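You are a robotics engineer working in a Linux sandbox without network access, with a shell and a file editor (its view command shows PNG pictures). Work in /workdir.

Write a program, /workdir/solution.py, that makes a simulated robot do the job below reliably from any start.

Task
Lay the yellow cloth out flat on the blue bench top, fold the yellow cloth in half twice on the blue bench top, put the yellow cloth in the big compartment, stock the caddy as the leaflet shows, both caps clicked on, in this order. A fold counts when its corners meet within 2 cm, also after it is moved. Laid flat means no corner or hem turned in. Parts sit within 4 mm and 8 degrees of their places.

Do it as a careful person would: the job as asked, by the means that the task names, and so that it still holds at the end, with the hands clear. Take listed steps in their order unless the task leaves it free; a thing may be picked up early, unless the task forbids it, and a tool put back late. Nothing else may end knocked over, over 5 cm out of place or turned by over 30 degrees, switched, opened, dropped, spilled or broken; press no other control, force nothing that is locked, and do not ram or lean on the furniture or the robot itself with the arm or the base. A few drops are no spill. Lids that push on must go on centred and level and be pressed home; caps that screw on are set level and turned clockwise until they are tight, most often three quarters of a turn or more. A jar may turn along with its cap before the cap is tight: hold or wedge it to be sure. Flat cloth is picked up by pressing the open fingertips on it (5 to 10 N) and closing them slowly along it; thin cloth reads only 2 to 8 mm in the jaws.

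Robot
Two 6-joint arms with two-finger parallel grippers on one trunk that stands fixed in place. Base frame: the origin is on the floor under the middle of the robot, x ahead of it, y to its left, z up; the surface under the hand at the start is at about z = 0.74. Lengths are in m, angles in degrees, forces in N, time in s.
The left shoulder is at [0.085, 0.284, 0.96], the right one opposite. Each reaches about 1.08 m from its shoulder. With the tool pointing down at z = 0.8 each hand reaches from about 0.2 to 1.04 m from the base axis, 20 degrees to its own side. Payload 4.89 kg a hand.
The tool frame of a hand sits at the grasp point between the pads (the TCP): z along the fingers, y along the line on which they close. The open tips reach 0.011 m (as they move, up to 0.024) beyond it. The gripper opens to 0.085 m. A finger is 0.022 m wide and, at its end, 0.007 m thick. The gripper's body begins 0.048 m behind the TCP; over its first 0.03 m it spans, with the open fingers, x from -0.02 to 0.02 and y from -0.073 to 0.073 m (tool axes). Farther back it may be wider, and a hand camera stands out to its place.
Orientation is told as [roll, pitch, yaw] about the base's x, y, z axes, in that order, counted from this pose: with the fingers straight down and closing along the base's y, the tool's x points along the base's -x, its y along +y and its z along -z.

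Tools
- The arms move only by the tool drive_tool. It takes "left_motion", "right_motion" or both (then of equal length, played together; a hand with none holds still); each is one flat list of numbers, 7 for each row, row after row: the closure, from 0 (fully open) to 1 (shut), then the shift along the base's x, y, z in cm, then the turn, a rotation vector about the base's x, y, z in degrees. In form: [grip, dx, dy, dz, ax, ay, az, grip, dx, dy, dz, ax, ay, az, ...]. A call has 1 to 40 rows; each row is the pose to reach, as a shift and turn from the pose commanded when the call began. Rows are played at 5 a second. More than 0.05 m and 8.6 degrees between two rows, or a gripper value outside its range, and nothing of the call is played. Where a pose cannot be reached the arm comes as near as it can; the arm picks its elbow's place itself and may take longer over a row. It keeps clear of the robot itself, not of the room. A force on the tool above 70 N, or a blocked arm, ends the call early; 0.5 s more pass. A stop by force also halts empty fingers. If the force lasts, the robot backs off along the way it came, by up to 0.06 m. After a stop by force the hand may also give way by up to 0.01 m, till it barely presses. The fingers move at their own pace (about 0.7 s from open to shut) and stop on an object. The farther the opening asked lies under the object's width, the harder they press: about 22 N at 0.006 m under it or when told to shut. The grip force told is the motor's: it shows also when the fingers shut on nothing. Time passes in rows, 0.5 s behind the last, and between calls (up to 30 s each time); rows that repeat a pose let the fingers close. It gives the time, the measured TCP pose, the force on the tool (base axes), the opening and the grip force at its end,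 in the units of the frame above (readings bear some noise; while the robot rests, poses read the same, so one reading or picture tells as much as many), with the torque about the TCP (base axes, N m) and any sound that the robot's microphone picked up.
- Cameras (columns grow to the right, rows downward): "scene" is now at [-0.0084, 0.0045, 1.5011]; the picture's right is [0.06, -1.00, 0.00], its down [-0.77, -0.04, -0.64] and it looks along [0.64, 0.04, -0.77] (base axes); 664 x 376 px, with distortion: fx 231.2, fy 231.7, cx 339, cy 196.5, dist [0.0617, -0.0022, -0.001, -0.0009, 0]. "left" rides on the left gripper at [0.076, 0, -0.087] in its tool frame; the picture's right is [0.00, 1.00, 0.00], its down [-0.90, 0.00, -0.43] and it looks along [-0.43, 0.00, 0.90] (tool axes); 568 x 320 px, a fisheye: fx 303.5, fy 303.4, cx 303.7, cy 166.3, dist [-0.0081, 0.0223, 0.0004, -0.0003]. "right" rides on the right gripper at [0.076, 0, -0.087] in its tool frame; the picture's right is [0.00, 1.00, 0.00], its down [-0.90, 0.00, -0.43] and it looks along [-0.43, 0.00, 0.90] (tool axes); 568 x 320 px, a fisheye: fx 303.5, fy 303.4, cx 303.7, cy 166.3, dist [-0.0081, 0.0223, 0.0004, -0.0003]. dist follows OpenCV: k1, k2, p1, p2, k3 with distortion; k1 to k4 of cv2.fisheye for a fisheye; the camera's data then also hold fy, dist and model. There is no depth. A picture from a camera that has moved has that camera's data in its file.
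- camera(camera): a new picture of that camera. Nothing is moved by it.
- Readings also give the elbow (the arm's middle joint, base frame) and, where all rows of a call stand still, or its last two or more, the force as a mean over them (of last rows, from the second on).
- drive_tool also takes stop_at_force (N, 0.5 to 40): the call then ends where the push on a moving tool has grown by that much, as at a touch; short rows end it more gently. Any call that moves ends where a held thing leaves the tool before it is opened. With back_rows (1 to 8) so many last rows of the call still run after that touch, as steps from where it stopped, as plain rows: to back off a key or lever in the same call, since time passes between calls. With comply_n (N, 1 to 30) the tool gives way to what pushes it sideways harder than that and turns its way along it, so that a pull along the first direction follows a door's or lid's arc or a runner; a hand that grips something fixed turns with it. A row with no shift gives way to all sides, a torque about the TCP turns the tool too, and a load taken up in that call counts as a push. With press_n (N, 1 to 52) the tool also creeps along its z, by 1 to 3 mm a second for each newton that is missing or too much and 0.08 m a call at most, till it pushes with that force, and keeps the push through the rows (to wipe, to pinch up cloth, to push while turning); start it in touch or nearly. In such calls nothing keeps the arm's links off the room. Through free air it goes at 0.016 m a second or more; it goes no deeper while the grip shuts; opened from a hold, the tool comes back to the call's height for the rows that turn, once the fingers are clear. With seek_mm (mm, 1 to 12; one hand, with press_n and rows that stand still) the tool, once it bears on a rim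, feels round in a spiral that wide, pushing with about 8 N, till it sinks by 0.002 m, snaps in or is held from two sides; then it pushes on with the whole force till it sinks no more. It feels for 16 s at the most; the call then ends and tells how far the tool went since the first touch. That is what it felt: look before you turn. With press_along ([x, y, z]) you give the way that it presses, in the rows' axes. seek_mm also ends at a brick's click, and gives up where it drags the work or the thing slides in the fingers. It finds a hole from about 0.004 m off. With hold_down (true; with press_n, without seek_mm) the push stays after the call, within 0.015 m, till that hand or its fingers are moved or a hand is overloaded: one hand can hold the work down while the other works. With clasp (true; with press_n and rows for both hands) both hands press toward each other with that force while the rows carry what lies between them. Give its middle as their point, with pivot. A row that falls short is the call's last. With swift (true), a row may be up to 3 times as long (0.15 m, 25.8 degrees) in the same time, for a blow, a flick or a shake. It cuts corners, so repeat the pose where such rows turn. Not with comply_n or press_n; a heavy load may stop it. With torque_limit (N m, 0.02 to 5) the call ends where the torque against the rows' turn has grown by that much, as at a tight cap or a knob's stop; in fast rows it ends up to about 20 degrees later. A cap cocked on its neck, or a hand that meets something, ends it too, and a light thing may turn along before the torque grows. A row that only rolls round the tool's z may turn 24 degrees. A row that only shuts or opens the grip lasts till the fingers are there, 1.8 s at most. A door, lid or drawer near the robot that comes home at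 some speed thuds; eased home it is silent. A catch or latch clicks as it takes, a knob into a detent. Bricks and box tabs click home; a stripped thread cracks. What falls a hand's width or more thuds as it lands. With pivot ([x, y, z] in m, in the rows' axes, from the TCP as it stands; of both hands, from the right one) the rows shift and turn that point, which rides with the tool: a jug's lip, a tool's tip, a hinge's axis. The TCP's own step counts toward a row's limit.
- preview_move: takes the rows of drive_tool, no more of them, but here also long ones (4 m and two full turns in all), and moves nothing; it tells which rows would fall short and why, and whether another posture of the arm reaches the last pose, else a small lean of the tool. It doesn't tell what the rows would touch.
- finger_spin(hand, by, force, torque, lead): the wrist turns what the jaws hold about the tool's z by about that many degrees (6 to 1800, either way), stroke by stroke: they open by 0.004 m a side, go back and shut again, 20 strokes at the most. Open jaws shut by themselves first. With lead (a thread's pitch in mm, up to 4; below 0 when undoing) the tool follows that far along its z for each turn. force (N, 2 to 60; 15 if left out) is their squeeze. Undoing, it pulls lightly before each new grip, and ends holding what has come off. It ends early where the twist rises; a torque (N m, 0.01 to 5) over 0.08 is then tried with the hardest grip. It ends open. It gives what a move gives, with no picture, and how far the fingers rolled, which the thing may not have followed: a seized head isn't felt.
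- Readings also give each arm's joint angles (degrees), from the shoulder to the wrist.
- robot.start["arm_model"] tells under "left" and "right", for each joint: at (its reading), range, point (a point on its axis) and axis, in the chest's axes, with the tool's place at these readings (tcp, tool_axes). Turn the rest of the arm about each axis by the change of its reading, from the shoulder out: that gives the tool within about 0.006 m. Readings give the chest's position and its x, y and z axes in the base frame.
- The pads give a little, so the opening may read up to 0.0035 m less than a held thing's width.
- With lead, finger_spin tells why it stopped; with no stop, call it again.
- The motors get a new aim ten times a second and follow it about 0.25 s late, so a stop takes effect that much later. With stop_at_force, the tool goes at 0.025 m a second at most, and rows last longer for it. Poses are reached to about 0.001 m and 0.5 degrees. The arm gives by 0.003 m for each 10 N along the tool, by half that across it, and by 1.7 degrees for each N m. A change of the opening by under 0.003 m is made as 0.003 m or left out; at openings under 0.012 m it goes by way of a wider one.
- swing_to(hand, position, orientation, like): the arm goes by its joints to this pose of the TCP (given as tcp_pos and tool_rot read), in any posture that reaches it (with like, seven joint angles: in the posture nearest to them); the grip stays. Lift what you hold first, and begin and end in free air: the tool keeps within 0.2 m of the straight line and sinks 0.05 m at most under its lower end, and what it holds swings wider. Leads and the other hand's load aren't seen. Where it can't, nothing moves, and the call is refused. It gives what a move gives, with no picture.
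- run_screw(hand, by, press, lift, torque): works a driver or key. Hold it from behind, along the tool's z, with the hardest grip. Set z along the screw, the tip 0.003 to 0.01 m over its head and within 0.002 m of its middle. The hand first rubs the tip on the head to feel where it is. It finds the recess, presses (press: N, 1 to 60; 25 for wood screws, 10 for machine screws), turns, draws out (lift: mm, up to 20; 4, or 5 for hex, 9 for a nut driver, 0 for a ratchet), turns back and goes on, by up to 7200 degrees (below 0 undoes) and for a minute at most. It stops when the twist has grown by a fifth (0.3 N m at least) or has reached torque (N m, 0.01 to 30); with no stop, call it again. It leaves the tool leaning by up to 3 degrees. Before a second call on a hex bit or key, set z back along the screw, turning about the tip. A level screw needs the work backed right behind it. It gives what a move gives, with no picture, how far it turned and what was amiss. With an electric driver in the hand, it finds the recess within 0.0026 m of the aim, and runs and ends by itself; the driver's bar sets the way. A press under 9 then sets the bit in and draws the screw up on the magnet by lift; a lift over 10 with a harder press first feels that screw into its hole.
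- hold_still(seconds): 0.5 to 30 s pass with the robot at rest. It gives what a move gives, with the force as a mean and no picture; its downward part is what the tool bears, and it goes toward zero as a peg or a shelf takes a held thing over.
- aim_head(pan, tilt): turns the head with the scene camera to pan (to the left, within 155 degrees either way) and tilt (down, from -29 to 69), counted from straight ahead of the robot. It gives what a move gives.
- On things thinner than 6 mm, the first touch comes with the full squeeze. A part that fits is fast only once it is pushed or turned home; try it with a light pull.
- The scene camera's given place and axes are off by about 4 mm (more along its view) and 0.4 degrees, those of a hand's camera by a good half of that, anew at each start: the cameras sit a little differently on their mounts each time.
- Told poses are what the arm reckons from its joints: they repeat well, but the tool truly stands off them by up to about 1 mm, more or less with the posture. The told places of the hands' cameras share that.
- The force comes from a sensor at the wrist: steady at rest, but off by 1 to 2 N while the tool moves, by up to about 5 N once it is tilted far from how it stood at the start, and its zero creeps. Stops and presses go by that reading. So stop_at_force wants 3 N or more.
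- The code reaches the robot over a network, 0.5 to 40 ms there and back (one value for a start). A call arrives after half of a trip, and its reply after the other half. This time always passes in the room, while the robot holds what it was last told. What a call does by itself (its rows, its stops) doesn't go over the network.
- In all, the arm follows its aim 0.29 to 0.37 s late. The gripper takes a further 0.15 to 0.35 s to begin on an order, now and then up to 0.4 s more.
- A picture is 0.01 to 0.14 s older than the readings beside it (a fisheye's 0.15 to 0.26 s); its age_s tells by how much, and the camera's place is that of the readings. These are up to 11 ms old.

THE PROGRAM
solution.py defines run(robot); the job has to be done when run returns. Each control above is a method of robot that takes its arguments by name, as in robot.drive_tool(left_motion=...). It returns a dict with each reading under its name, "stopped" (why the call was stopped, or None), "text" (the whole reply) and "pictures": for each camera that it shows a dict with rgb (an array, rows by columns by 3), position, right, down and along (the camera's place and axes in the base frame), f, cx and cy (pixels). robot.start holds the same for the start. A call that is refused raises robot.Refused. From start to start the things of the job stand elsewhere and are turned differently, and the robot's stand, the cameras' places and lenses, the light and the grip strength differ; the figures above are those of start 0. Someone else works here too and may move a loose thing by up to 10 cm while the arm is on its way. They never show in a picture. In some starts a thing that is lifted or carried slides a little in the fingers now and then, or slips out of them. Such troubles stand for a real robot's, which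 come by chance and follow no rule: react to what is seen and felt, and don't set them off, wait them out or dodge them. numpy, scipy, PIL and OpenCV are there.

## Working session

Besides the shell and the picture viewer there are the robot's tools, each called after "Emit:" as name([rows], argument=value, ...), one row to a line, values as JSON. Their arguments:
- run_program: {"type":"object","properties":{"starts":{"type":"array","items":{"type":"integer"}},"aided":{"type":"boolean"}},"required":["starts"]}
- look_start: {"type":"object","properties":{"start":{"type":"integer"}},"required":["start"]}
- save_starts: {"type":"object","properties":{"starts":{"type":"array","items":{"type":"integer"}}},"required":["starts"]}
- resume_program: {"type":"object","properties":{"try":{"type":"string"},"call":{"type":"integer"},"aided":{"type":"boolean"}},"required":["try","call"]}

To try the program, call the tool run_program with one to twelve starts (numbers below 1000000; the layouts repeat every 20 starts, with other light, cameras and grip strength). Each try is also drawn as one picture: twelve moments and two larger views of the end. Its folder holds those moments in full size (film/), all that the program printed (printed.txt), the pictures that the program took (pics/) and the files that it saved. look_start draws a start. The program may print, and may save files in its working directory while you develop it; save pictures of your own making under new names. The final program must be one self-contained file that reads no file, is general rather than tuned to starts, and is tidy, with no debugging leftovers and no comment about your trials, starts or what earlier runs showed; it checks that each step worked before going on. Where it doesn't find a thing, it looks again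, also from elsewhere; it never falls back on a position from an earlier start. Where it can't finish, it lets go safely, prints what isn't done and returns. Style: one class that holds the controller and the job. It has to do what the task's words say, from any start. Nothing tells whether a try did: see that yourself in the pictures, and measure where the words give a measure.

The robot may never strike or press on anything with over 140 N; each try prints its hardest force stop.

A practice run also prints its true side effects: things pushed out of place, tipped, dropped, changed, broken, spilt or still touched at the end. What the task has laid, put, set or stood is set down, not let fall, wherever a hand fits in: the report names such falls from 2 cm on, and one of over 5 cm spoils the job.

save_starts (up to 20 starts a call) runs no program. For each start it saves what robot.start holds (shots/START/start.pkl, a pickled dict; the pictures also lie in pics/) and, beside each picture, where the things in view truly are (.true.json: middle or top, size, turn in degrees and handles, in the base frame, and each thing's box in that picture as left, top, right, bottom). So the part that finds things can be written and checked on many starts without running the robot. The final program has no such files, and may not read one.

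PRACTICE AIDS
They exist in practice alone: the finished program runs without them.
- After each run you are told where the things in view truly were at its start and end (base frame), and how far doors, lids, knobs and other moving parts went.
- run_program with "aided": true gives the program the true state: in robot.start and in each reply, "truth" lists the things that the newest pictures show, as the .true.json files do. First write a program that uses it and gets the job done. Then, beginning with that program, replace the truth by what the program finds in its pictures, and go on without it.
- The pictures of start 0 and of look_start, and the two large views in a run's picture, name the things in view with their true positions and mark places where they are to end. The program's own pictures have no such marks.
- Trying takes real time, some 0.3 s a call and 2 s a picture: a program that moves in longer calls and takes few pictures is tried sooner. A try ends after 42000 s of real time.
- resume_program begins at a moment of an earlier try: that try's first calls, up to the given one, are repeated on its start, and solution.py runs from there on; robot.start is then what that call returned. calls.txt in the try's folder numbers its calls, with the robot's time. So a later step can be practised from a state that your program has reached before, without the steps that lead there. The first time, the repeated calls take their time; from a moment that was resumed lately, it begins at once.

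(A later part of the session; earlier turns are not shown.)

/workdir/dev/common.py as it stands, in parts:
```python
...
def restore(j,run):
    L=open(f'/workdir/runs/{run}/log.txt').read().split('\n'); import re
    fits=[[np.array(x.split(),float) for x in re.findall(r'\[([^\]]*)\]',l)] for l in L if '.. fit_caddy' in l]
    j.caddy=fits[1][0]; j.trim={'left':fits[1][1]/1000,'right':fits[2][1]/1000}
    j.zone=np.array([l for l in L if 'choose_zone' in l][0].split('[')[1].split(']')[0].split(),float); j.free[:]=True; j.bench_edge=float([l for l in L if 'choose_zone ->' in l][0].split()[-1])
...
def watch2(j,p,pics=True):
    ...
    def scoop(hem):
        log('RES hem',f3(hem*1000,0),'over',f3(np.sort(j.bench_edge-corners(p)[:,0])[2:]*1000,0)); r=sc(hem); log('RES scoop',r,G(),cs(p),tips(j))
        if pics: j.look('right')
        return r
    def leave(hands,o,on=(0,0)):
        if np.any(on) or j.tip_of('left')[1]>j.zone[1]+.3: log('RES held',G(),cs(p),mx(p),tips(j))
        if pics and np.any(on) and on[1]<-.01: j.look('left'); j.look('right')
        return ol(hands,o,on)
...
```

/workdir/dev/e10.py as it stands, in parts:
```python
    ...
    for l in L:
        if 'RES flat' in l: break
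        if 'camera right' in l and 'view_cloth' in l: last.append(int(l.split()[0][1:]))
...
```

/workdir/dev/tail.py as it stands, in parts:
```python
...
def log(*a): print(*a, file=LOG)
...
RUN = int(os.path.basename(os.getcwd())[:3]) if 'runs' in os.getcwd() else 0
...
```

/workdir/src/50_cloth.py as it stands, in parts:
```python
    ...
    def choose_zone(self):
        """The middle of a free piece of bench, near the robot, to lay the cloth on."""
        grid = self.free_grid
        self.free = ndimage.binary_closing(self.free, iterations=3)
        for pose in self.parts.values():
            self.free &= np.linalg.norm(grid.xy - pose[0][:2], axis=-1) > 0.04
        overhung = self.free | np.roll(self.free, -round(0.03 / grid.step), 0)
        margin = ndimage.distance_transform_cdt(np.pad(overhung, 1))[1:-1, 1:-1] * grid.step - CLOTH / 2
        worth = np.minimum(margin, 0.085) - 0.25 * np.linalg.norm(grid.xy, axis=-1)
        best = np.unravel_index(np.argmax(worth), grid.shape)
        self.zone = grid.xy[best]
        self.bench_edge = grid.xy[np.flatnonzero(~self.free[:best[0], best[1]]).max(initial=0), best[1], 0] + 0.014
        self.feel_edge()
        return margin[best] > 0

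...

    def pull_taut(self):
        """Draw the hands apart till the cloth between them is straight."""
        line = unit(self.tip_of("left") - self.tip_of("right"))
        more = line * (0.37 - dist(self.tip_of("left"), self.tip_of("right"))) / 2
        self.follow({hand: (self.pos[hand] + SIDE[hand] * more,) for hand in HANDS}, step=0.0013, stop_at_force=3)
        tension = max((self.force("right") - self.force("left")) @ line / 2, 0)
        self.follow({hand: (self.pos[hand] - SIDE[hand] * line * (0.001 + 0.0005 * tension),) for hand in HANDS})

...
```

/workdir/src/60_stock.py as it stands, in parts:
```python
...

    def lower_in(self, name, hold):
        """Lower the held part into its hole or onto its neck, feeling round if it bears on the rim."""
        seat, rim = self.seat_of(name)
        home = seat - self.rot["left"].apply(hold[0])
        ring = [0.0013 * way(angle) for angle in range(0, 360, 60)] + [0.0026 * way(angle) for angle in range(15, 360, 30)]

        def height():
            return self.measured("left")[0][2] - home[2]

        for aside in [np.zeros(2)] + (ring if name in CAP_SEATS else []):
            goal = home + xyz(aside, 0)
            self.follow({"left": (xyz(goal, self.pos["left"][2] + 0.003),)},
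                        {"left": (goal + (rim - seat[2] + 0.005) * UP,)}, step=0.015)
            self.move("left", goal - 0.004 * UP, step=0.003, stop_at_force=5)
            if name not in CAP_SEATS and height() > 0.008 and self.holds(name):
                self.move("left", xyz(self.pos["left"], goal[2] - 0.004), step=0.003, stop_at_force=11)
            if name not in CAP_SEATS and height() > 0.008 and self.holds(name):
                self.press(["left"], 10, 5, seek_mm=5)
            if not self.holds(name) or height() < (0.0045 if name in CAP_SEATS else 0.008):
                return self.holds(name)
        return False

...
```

View /workdir/tmp/a.png

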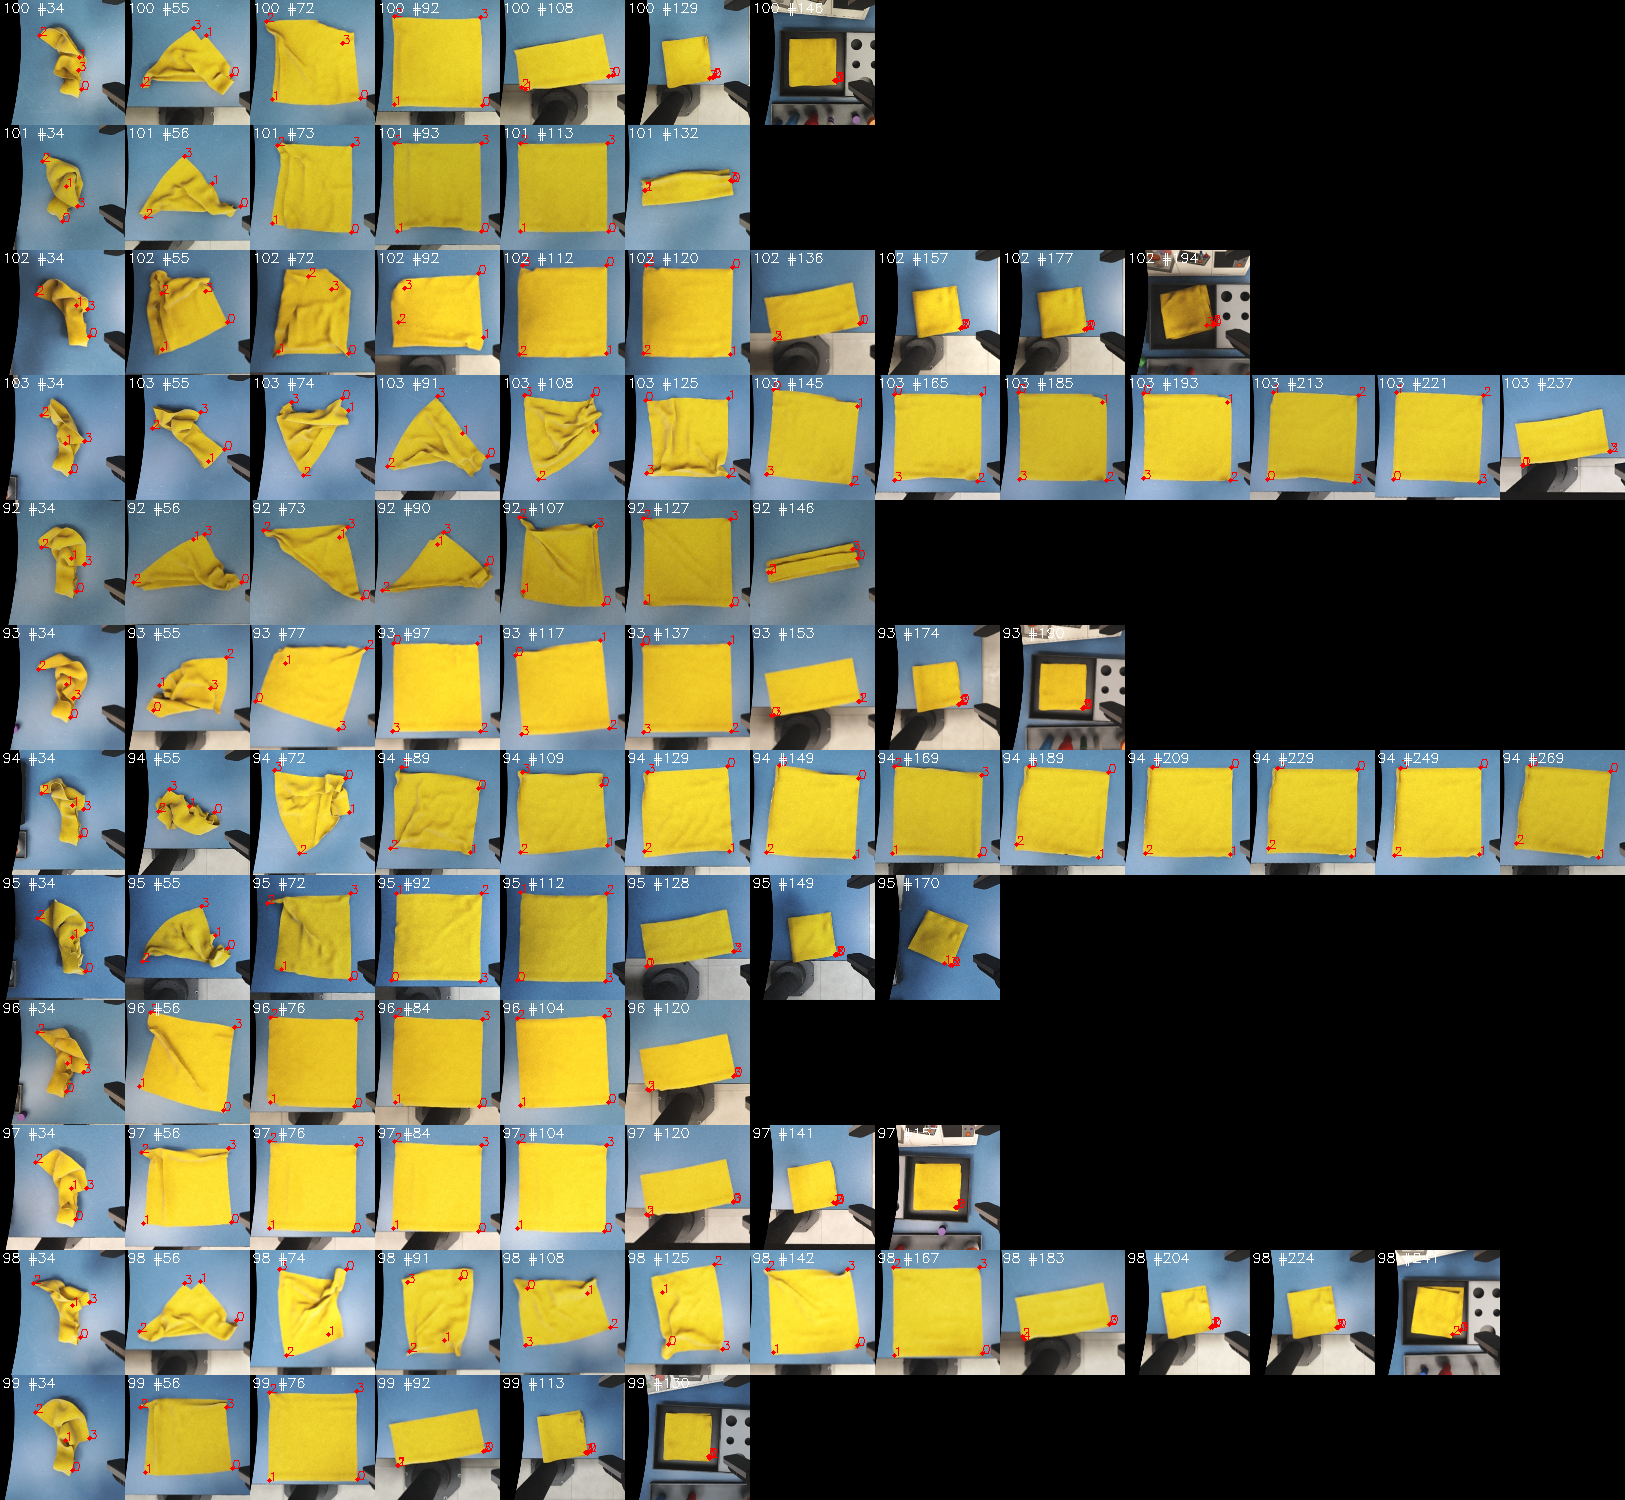

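```bash
cd /workdir; cat > dev/sm.py <<'EOF'
# sm.py RUN [flat|fold|stock|warn] [starts] : compact summaries
import sys,glob,re
run,what=sys.argv[1:3]
for d in sorted(glob.glob(f'/workdir/runs/{run}_*'),key=lambda d:int(d.split('start')[1])):
    s=d.split('start')[1]
    if len(sys.argv)>3 and s not in sys.argv[3:]: continue
    L=open(d+'/log.txt').read().split('\n'); o=[]
    k=next((i for i,l in enumerate(L) if l.startswith('RES flat')),len(L))
    if what=='flat':
        for l in L[:k+1]:
            if m:=re.match(r'  > survey_cloth -> ([\d.]+) (?:(\[.*?\]) wavy ([\d.]+) blunt ([\d.]+))?',l): o.append(m[1]+(f'{m[2]}w{m[3]}b{m[4]}' if m[2] and float(m[1])>.93 else ''))
            elif m:=re.match(r'  > choose_hold -> (.*)',l): o.append(re.sub(r'\(-?\d+\)','',m[1]).replace('whole','H'))
            elif l.startswith('  > shake'): o.append('SHAKE')
            elif l.startswith('  > iron_c'): o.append('IRON')
            elif l.startswith('  > pinch -> False'): o.append('NOPINCH')
            elif l.startswith('RES flat'): o.append(l[4:])
        print(s,'; '.join(o))
    if what=='fold':
        for l in L[k+1:]:
            if m:=re.match(r'  > survey_cloth -> (.*)\| (.*) open',l): o.append('S '+m[1].replace('wavy ','w').replace('blunt ','b')+'| '+m[2])
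            elif l.startswith('  > pinch'): o.append(l[4:].replace(' ->',''))
            elif l.startswith('RES hem'): o.append(l[4:])
            elif l.startswith('RES scoop'): o.append(' '.join(l.split()[1:5]))
            elif l.startswith('RES held'): o.append(' '.join(l.split()[1:4])+re.search(r' max \d+',l)[0])
            elif re.match(r'RES (True|False) \[',l): o.append(l.split()[1])
        print('==',s); print('  '+'; '.join(o).replace('; S ','\n  S '))
    if what=='stock':
        for l in L[k+1:]:
            if re.match(r'  > (pick_up|take_aim|lower_in|in_place|click_on|put_back|carry_over|find_parts|find_caddy).*(False|None)',l) or re.match(r'RES False [a-z]',l): o.append(l[4:70].replace(' ->',''))
        print(s,'; '.join(o))
    if what=='warn':
        seen=False
        for l in L:
            m=re.match(r'(#\d+) t[\d.]+ (\S+)',l)
            if not m: continue
            if 'hardest press' in l and not seen: o.append(m[1]+' '+m[2]+' ARM '+l.split('so far: ')[1][:5]); seen=True
            if 'STOP' in l and not any(t in m[2] for t in ('feel_edge','pull_taut','lower_in')): o.append(m[1]+' '+m[2]+' '+l.split('STOP')[1][:60])
            if 'out of reach' in l: o.append(m[1]+' '+m[2]+' '+re.sub(r'.*?(\w+) hand out of reach',r'\1 OUT',l)[:70])
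        print(s,'; '.join(o))
EOF
python3 dev/sm.py 048 fold; python3 dev/sm.py 048 warn | cut -c1-700
```

```text
== 92
  pinch True 2.8 2.4
  S 0.26 [306 76 298 74] w4.3 b9.3 | [291 300 35 9 282 292] z[1 1 2 13]; False
== 93
  pinch True 2.9 2.3; held 2.9 2.3 max 300
  S 0.52 [302 149 298 150] w2.1 b8.1 | [295 300 7 7 289 294] z[-6 1 6 -4]; True; hem [363 -94] over [26 29]; scoop True 84.7 2.9; pinch True 2.3 2.9; held 2.3 2.9 max 39
  S 0.27 [152 147 154 152] w1.3 b5.8 | [15 9 4 7 11 5] z[8 1 6 8]; True; pinch True 4.3 85.3; held 4.1 85.3 max 11
  S 0.28 [153 161 153 160] w1.4 b5.0 | [11 4 3 7 8 2] z[18 9 15 16]; True
== 94
  
== 95
  pinch True 2.3 2.9; held 2.3 2.9 max 300
  S 0.50 [301 149 297 142] w5.6 b9.0 | [4 300 297 298 294 4] z[-6 -8 1 3]; True; hem [412 -146] over [24 25]; scoop True 84.8 2.9; pinch True 2.3 2.3; held 2.3 2.3 max 40
  S 0.26 [150 146 147 150] w1.3 b3.4 | [6 4 7 6 5 4] z[4 6 1 2]; True; pinch True 1.6 85.3; held 0.0 85.3 max 29
  S 0.27 [152 146 148 164] w3.4 b5.2 | [29 7 9 28 24 4] z[8 10 1 2]; False
== 96
  pinch True 2.3 2.3; held 2.3 2.3 max 297
  S 0.51 [300 151 298 147] w10.2 b16.6 | [291 296 3 8 289 293] z[6 -11 -17 6]; False
== 97
  pinch True 2.3 2.3; held 2.3 2.3 max 299
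  S 0.51 [302 152 294 143] w5.9 b14.7 | [290 297 5 10 288 294] z[5 -12 -20 1]; True; hem [263 -98] over [21 22]; scoop True 85.1 3.3; pinch True 2.3 3.3; held 2.3 3.3 max 35
  S 0.27 [152 150 154 152] w3.1 b7.6 | [17 18 2 6 17 19] z[2 16 20 1]; True; pinch True 4.3 85.1; held 4.3 85.1 max 19
  S 0.29 [155 162 153 159] w2.0 b7.2 | [15 16 2 6 16 18] z[11 24 27 9]; True
== 98
  pinch True 2.7 2.3; held 2.7 2.3 max 301
  S 0.51 [302 149 295 145] w6.2 b8.3 | [294 300 12 15 288 294] z[16 -5 -15 5]; True; hem [363 -92] over [17 26]; scoop True 85.3 2.7; pinch True 2.1 2.7; held 2.1 2.7 max 35
  S 0.26 [152 148 149 153] w1.8 b4.6 | [4 6 11 8 9 15] z[11 11 16 4]; True; pinch False 39.9 85.3
  S 0.26 [153 149 148 153] w2.4 b4.4 | [4 7 10 5 8 8] z[10 10 12 4]; pinch True 2.1 85.3; held 2.1 85.3 max 33
  S 0.30 [167 158 155 173] w8.9 b11.2 | [3 33 7 30 8 32] z[19 20 22 12]; True
== 99
  pinch True 2.9 2.9; held 2.9 2.4 max 304
  S 0.51 [301 151 296 144] w4.4 b5.7 | [298 303 9 5 289 294] z[5 -7 -7 1]; True; hem [313 -47] over [26 27]; scoop True 85.2 2.9; pinch True 10.3 2.4; held 10.3 2.4 max 40
  S 0.26 [149 151 151 152] w2.0 b6.5 | [7 4 8 7 10 12] z[3 7 7 1]; True; pinch True 4.1 84.7; held 4.1 84.7 max 10
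  S 0.29 [158 161 152 159] w1.3 b6.7 | [8 6 5 4 11 10] z[11 16 16 9]; True
== 100
  pinch True 2.4 2.4; held 2.4 2.4 max 308
  S 0.52 [310 152 295 144] w6.7 b12.3 | [296 307 13 14 283 294] z[4 -11 -7 1]; True; hem [363 -41] over [17 23]; scoop True 85.2 2.4; pinch True 10.4 2.4; held 10.4 2.4 max 42
  S 0.26 [150 148 151 153] w2.2 b4.2 | [2 7 13 7 12 17] z[4 5 7 1]; True; pinch True 4.0 85.2; held 4.0 85.2 max 10
  S 0.28 [160 154 160 153] w1.3 b5.4 | [2 4 8 3 9 10] z[11 13 15 9]; True
== 101
  pinch True 2.3 2.3
  S 0.31 [307 92 291 89] w7.3 b6.1 | [291 296 9 6 285 290] z[1 1 4 1]; False
== 102
  pinch True 2.5 2.5; held 2.5 2.5 max 296
  S 0.51 [298 147 297 148] w2.8 b5.0 | [6 295 294 292 291 2] z[2 7 1 -1]; True; hem [413 -96] over [27 27]; scoop True 85.1 2.5; pinch True 2.5 2.5; held 2.5 2.5 max 37
  S 0.26 [151 149 147 151] w0.9 b3.5 | [4 6 12 4 8 7] z[1 4 6 9]; True; pinch False 40.5 84.7
  S 0.26 [150 151 146 150] w1.4 b3.3 | [4 7 12 4 8 6] z[1 4 6 8]; pinch True 2.1 84.7; held 2.1 84.7 max 26
  S 0.28 [166 152 164 147] w6.4 b10.1 | [2 6 24 4 24 25] z[19 20 23 17]; True
== 103
  pinch True 2.4 2.4; held 2.4 2.4 max 298
  S 0.50 [300 149 297 141] w5.7 b5.3 | [3 298 295 296 293 4] z[-5 -7 5 5]; True; hem [263 -117] over [25 25]; scoop True 85.2 3.1; pinch True 2.4 2.4; held 2.4 2.4 max 33
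  S 0.26 [150 154 147 151] w1.1 b4.7 | [7 12 11 14 12 1] z[12 12 5 5]; True; pinch True 1.9 85.2; held 1.9 85.2 max 31
  S 0.29 [170 155 159 147] w3.0 b5.0 | [25 11 9 29 29 2] z[23 18 13 15]; True
92 #136 lay_down<fold_once left OUTright OUT, approached as far as the arm can: row 6 (row 6: the; #137 lay_down<fold_once  stopped in row 1 (left hand): the arm was blocked (arm near; #137 lay_down<fold_once left OUTright OUT, approached as far as the arm can: row 1 (row 1: the; #138 lay_down<fold_once  stopped in row 1 (left hand): the arm was blocked (arm near; #138 lay_down<fold_once left OUTright OUT, approached as far as the arm can: row 1 (row 1: the
93 #43 pinch<lay_flat ARM 39 N; #44 pinch<lay_flat  stopped in row 3 (left hand): the arm was blocked (hand on ; #44 pinch<lay_flat left OUT, approached as far as the arm can: row 2 (row 2: the arm woul; #170 open_and_leave<leave left OUT, approached as far as the arm can: row 3 (row 3: joint 3 at i
94 
95 #145 open_and_leave<leave left OUT, approached as far as the arm can: row 4 (row 4: joint 3 at i; #159 stow<work_on  stopped in row 11 (left hand): the held thing left the tool
96 
97 #194 pick_up<stock left OUT, approached as far as the arm can: row 23 (row 23: the arm wo; #197 draw_back<pick_up left OUT, approached as far as the arm can: row 1 (row 1: the arm woul; #201 pick_up<stock left OUT, approached as far as the arm can: row 2 (row 2: the arm woul; #203 pick_up<stock left OUT, approached as far as the arm can: row 1 (row 1: the arm woul; #205 pick_up<stock left OUT, approached as far as the arm can: row 1 (row 1: the arm woul; #206 pick_up<stock left OUT, approached as far as the arm can: row 2 (row 2: the arm woul; #213 pick_up<stock left OUT, approached as far as the arm can: row 2 (row 2: the arm woul; #215 pick_up<stock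 left OUT, approached as far as the ar
98 #200 open_and_leave<leave left OUT, approached as far as the arm can: row 4 (row 4: joint 3 at i; #211 pinch<stow  stopped in row 3 (left hand): the held thing left the tool;; #216 pinch<stow  stopped in row 3 (left hand): the held thing left the tool;
99 
100 
101 #122 lay_down<fold_once left OUT, approached as far as the arm can: row 5 (row 5: the arm woul; #123 lay_down<fold_once left OUTright OUT, approached as far as the arm can: row 1 (row 1: the; #124 lay_down<fold_once left OUTright OUT, approached as far as the arm can: row 1 (row 1: the
102 #153 open_and_leave<leave left OUT, approached as far as the arm can: row 6 (row 6: joint 3 at i; #164 pinch<stow  stopped in row 3 (left hand): the held thing left the tool;; #169 pinch<stow  stopped in row 3 (left hand): the held thing left the tool;
103 
```

```bash
cd /workdir; p(){ sed -n "/^#$2 /,/^#$3 /p" runs/048_start$1/log.txt | sed -E 's/ T\[[^]]*\]//g; s/approached as far as the arm can//g; s/hardest press of base, trunk or arm so far/ARM/' | cut -c1-${4:-330}; echo; }; p 92 133 137 400; grep -h "choose_zone" runs/048_start{92,101,94}/log.txt; p 101 121 122 400; p 93 41 45 420; grep -E "^(43|44|136|122)\b" runs/048_start93/calls.txt | cut -c1-300 | head -3
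```

```text
#133 t296.1 pinch<fold_once L[0.5575 -0.2192 0.7658][-0 -0 -90] F[-0.9 0.9 6.9] g2.8/5 R[0.5567 -0.4815 0.7661][0 -0 -90] F[0.6 0.5 4.1] g2.4/12 
#134 t297.3 pinch<fold_once L[0.5572 -0.2192 0.7870][-0 0 -90] F[0.0 0.1 0.4] g2.8/6 R[0.5570 -0.4815 0.7885][-0 0 -90] F[-0.3 0.4 -0.5] g2.4/13 
  > pinch -> True 2.8 2.4
#135 t300.5 swing_cloth<fold_once L[0.4268 -0.2456 0.9411][0 0 -80] F[0.7 -0.7 0.1] g2.8/6 R[0.4731 -0.5034 0.9395][-0 0 -80] F[0.5 0.4 -0.7] g2.4/12 
#136 t302.3 lay_down<fold_once L[0.2739 -0.2732 0.9413][-8 0 -80] F[-0.1 -0.6 -0.2] g2.8/5 R[0.3162 -0.5309 0.9408][-9 -0 -80] F[0.8 0.5 -0.4] g2.4/12  left hand out of reach, : row 6 (row 6: the arm would meet the other arm; short by 0.021 m and 1.0 degrees) right hand out of reach, : row 6 (row 6: the arm would meet the other arm; short by 0.017 m and 1.0 degrees)
#137 t302.9 lay_down<fold_once L[0.2744 -0.2732 0.9411][-9 0 -80] F[-0.2 -0.2 -0.3] g2.8/5 R[0.3164 -0.5310 0.9406][-9 -0 -80] F[0.7 0.7 -0.6] g2.4/12 STOP stopped in row 1 (left hand): the arm was blocked (arm near the other arm); the commanded  left hand out of reach, : row 1 (row 1: the arm would meet the other arm; short by 0.011 m and 1.0 degrees) right hand out of reach, : row 1 (row 1: the 

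#35 t66.5 feel_edge<choose_zone R[0.3095 -0.1602 0.7763][0 0 0] F[-0.2 -0.1 0.1] T[0.03 -0.01 0.01] g0.0/29 
#36 t68.3 feel_edge<choose_zone R[0.3098 -0.1603 0.7563][0 0 0] F[0.1 0.1 0.1] T[-0.02 0.02 0.02] g0.0/29 
#37 t70.8 feel_edge<choose_zone R[0.3191 -0.1603 0.7559][0 0 -0] F[-0.5 0.2 -0.3] T[-0.02 -0.05 0.01] g0.0/28 STOP stopped in row 10 (right hand): the force on the tool changed by as much as was asked; the stopped in row 10 (right hand): the force on the tool changed by as much as was asked; the commanded pose now lies on the row's line, as far a
#38 t72.4 feel_edge<choose_zone R[0.3103 -0.1594 0.8365][0 -0 -0] F[-0.1 -0.3 -0.4] T[0.06 -0.01 0.01] g0.0/29 
  > choose_zone -> [0.588 -0.362] edge 0.330
#35 t67.5 feel_edge<choose_zone R[0.2574 -0.1599 0.7765][0 0 0] F[-0.4 0.3 0.0] T[-0.06 -0.05 0.02] g0.0/20 
#36 t69.3 feel_edge<choose_zone R[0.2581 -0.1598 0.7559][0 0 0] F[-0.3 0.2 0.3] T[-0.02 -0.03 0.01] g0.0/19 
#37 t72.1 feel_edge<choose_zone R[0.2689 -0.1605 0.7560][0 0 0] F[-0.9 -0.3 -0.3] T[0.04 -0.06 0.01] g0.0/19 STOP stopped in row 11 (right hand): the force on the tool changed by as much as was asked; the stopped in row 11 (right hand): the force on the tool changed by as much as was asked; the commanded pose now lies on the row's line, as far a
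#38 t73.7 feel_edge<choose_zone R[0.2578 -0.1597 0.8356][0 0 0] F[0.4 0.6 -0.6] T[-0.10 0.08 0.00] g0.0/19 
  > choose_zone -> [0.508 -0.310] edge 0.280
#35 t67.9 feel_edge<choose_zone R[0.3538 -0.1605 0.7761][0 0 0] F[0.1 0.0 0.7] T[-0.01 0.03 -0.01] g0.0/28 
#36 t69.8 feel_edge<choose_zone R[0.3537 -0.1606 0.7554][0 0 0] F[0.3 -0.2 0.5] T[0.02 0.06 -0.01] g0.0/28 
#37 t73.1 feel_edge<choose_zone R[0.3680 -0.1602 0.7556][0 0 0] F[-0.6 0.3 -0.1] T[-0.04 0.00 0.00] g0.0/28 STOP stopped in row 14 (right hand): the force on the tool changed by as much as was asked; the stopped in row 14 (right hand): the force on the tool changed by as much as was asked; the commanded pose now lies on the row's line, as far a
#38 t74.8 feel_edge<choose_zone R[0.3538 -0.1598 0.8362][0 0 0] F[0.2 0.3 -0.3] T[-0.06 0.04 -0.01] g0.0/27 
  > choose_zone -> [0.580 -0.314] edge 0.379
#121 t264.3 swing_cloth<fold_once L[0.3779 -0.1924 0.9413][-0 0 -80] F[-0.4 -0.2 -0.5] g2.3/20 R[0.4225 -0.4526 0.9407][-0 0 -80] F[0.0 0.1 0.3] g2.3/24 
#122 t266.0 lay_down<fold_once L[0.2406 -0.2168 0.9409][-8 0 -80] F[-0.6 0.0 -0.3] g2.3/20 R[0.2795 -0.4791 0.9400][-12 1 -80] F[-1.1 0.5 -0.3] g2.3/24  left hand out of reach, : row 5 (row 5: the arm would meet the other arm; short by 0.009 m and 0.0 degrees)

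#41 t82.8 pinch<lay_flat L[0.5799 -0.1151 0.7775][-0 -20 8] F[-1.1 -0.3 -1.0] g45.2/0 R[0.6962 -0.1665 0.7791][0 -0 90] F[-0.4 0.3 0.7] g44.7/0 
#42 t84.1 pinch<lay_flat L[0.5798 -0.1152 0.7674][-0 -20 8] F[-0.4 -0.2 1.5] g45.5/0 R[0.6962 -0.1664 0.7681][0 -0 90] F[-0.3 0.4 1.2] g44.7/0 
#43 t88.2 pinch<lay_flat L[0.5909 -0.1222 0.7685][-0 -20 8] F[-1.1 -1.4 7.3] g4.1/21 R[0.6878 -0.1619 0.7659][-0 -0 90] F[1.6 -1.0 7.1] g3.5/21  the left wrist leant on something, up to 40 N:  ARM: 39 N
#44 t89.2 pinch<lay_flat L[0.5905 -0.1223 0.7705][-0 -20 8] F[-1.3 -0.6 0.4] g4.1/21 R[0.6869 -0.1621 0.7674][0 -0 90] F[0.2 -0.5 2.3] g3.2/21 STOP stopped in row 3 (left hand): the arm was blocked (hand on the other arm); the commanded p left hand out of reach, : row 2 (row 2: the arm would meet the other arm; short by 0.003 m and 0.0 degrees) the left wrist leant on something, up to 23 N:  ARM: 39 N stops so far: 1
  > pinch -> True 4.1 3.2
#45 t93.9 swing_cloth<spread_out L[0.8389 -0.1517 1.0801][6 -34 -59] F[-1.0 -0.9 -1.7] g3.5/21 R[0.8472 -0.2589 1.0832][0 -0 25] F[-0.3 0.3 0.1] g3.2/21  ARM: 39 N stops so far: 1

43 88.2 s drive_tool
44 89.2 s drive_tool
122 272.8 s drive_tool
```

```bash
cd /workdir; for s in 93 97 99 100 95 98 102 103; do echo "== $s"; grep -E "^#[0-9]+ t.* pinch<stow" runs/048_start$s/log.txt | sed -E 's/ t[0-9.]+ pinch<stow//; s/hardest.*//; s/STOP.*/STOP/' | awk 'NR>=3' | cut -c1-100 | head -7; done
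```

```text
== 93
#178 L[0.4495 -0.2317 0.7675][-12 0 8] F[-0.5 -0.1 0.1] T[-0.02 -0.08 0.02] g26.1/0  
#180 L[0.4510 -0.2408 0.7662][-12 -0 8] F[-0.7 0.7 5.8] T[0.08 -0.08 0.01] g4.3/21  
#181 L[0.4517 -0.2458 0.7882][-0 -0 8] F[0.1 -0.2 -0.7] T[-0.05 0.00 -0.02] g4.3/21  
== 97
#145 L[0.3455 -0.2358 0.7677][-12 0 11] F[0.1 -0.2 1.8] T[0.06 0.02 0.03] g26.4/0 
#147 L[0.3468 -0.2443 0.7671][-12 0 11] F[0.4 2.1 6.8] T[-0.04 0.06 0.02] g4.3/14 
#148 L[0.3479 -0.2497 0.7910][0 0 11] F[-0.4 0.3 0.5] T[-0.08 -0.07 0.01] g4.3/12 
== 99
#117 L[0.3934 -0.1816 0.7672][-12 -0 9] F[-0.2 -1.1 0.9] T[0.16 -0.01 0.01] g25.9/0 
#119 L[0.3959 -0.1902 0.7667][-12 -0 9] F[0.1 1.3 7.5] T[0.12 0.10 -0.04] g4.3/28 
#120 L[0.3956 -0.1961 0.7901][-0 0 9] F[0.2 0.3 -0.8] T[-0.09 0.03 -0.02] g4.1/28 
== 100
#133 L[0.4480 -0.1806 0.7676][-12 0 8] F[0.8 -0.3 0.7] T[0.09 0.13 -0.03] g26.0/0 
#135 L[0.4500 -0.1902 0.7663][-12 -0 9] F[-0.6 2.1 7.8] T[0.05 -0.04 0.00] g4.0/39 
#136 L[0.4501 -0.1949 0.7889][-0 0 9] F[-0.6 -0.1 -0.5] T[-0.02 -0.06 -0.02] g4.0/39 
== 95
#153 L[0.5038 -0.2898 0.7680][-12 0 8] F[0.8 0.3 0.3] T[-0.06 0.12 -0.01] g26.0/0 
#155 L[0.5056 -0.2993 0.7668][-12 -0 8] F[0.5 2.7 6.8] T[-0.07 0.07 -0.03] g4.4/5 
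#156 L[0.5060 -0.3040 0.7883][-0 0 8] F[0.3 0.3 -0.8] T[-0.06 0.04 0.02] g1.6/27 
== 98
#208 L[0.4414 -0.2270 0.7683][-12 0 11] F[0.1 -0.7 0.7] T[0.11 0.00 0.01] g26.0/0 
#210 L[0.4436 -0.2361 0.7669][-12 -0 11] F[-0.7 1.6 8.2] T[0.11 -0.03 0.02] g0.8/3 
#211 L[0.4443 -0.2411 0.7897][-0 0 11] F[-0.6 -0.3 0.2] T[0.05 -0.09 -0.01] g0.0/0 STOP
#212 L[0.4409 -0.2268 0.7900][-12 -0 11] F[0.4 -0.8 0.2] T[0.12 0.04 0.00] g26.0/0 
#213 L[0.4411 -0.2268 0.7800][-12 -0 11] F[-0.2 -0.6 0.2] T[0.09 -0.03 0.02] g26.0/0 
#214 L[0.4411 -0.2270 0.7681][-12 -0 11] F[-0.5 -0.6 0.4] T[0.09 -0.07 0.02] g26.0/0 
#215 L[0.4436 -0.2360 0.7666][-12 -0 11] F[-0.6 1.7 8.2] T[0.11 -0.03 0.01] g3.6/6 
== 102
#161 L[0.5018 -0.2329 0.7682][-12 0 9] F[-0.1 1.1 0.4] T[-0.13 -0.03 0.01] g26.4/0 
#163 L[0.5038 -0.2417 0.7673][-12 0 9] F[-0.6 4.1 6.8] T[-0.25 -0.06 0.00] g3.2/4 
#164 L[0.5043 -0.2475 0.7901][0 0 8] F[-0.6 1.0 -0.4] T[-0.13 -0.09 0.00] g0.0/33 STOP
#165 L[0.5009 -0.2330 0.7899][-12 -0 9] F[-0.6 1.1 -0.2] T[-0.15 -0.10 0.00] g26.0/0 
#166 L[0.5009 -0.2330 0.7805][-12 0 9] F[-0.5 1.6 0.5] T[-0.19 -0.09 0.01] g26.0/0 
#167 L[0.5012 -0.2332 0.7674][-12 -0 9] F[-0.4 1.0 0.4] T[-0.12 -0.07 0.01] g26.0/0 
#168 L[0.5037 -0.2423 0.7675][-12 -0 9] F[-1.3 2.5 8.0] T[-0.07 -0.10 0.01] g1.1/3 
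== 103
#262 L[0.3447 -0.2550 0.7683][-11 0 13] F[0.1 -0.4 -0.1] T[0.03 0.00 0.01] g25.9/0 
#264 L[0.3465 -0.2635 0.7659][-12 -0 13] F[-1.9 1.8 6.7] T[-0.04 -0.08 0.01] g2.4/8 
#265 L[0.3480 -0.2690 0.7891][0 0 13] F[-0.2 0.3 -1.4] T[-0.03 -0.05 -0.01] g1.9/9 
```

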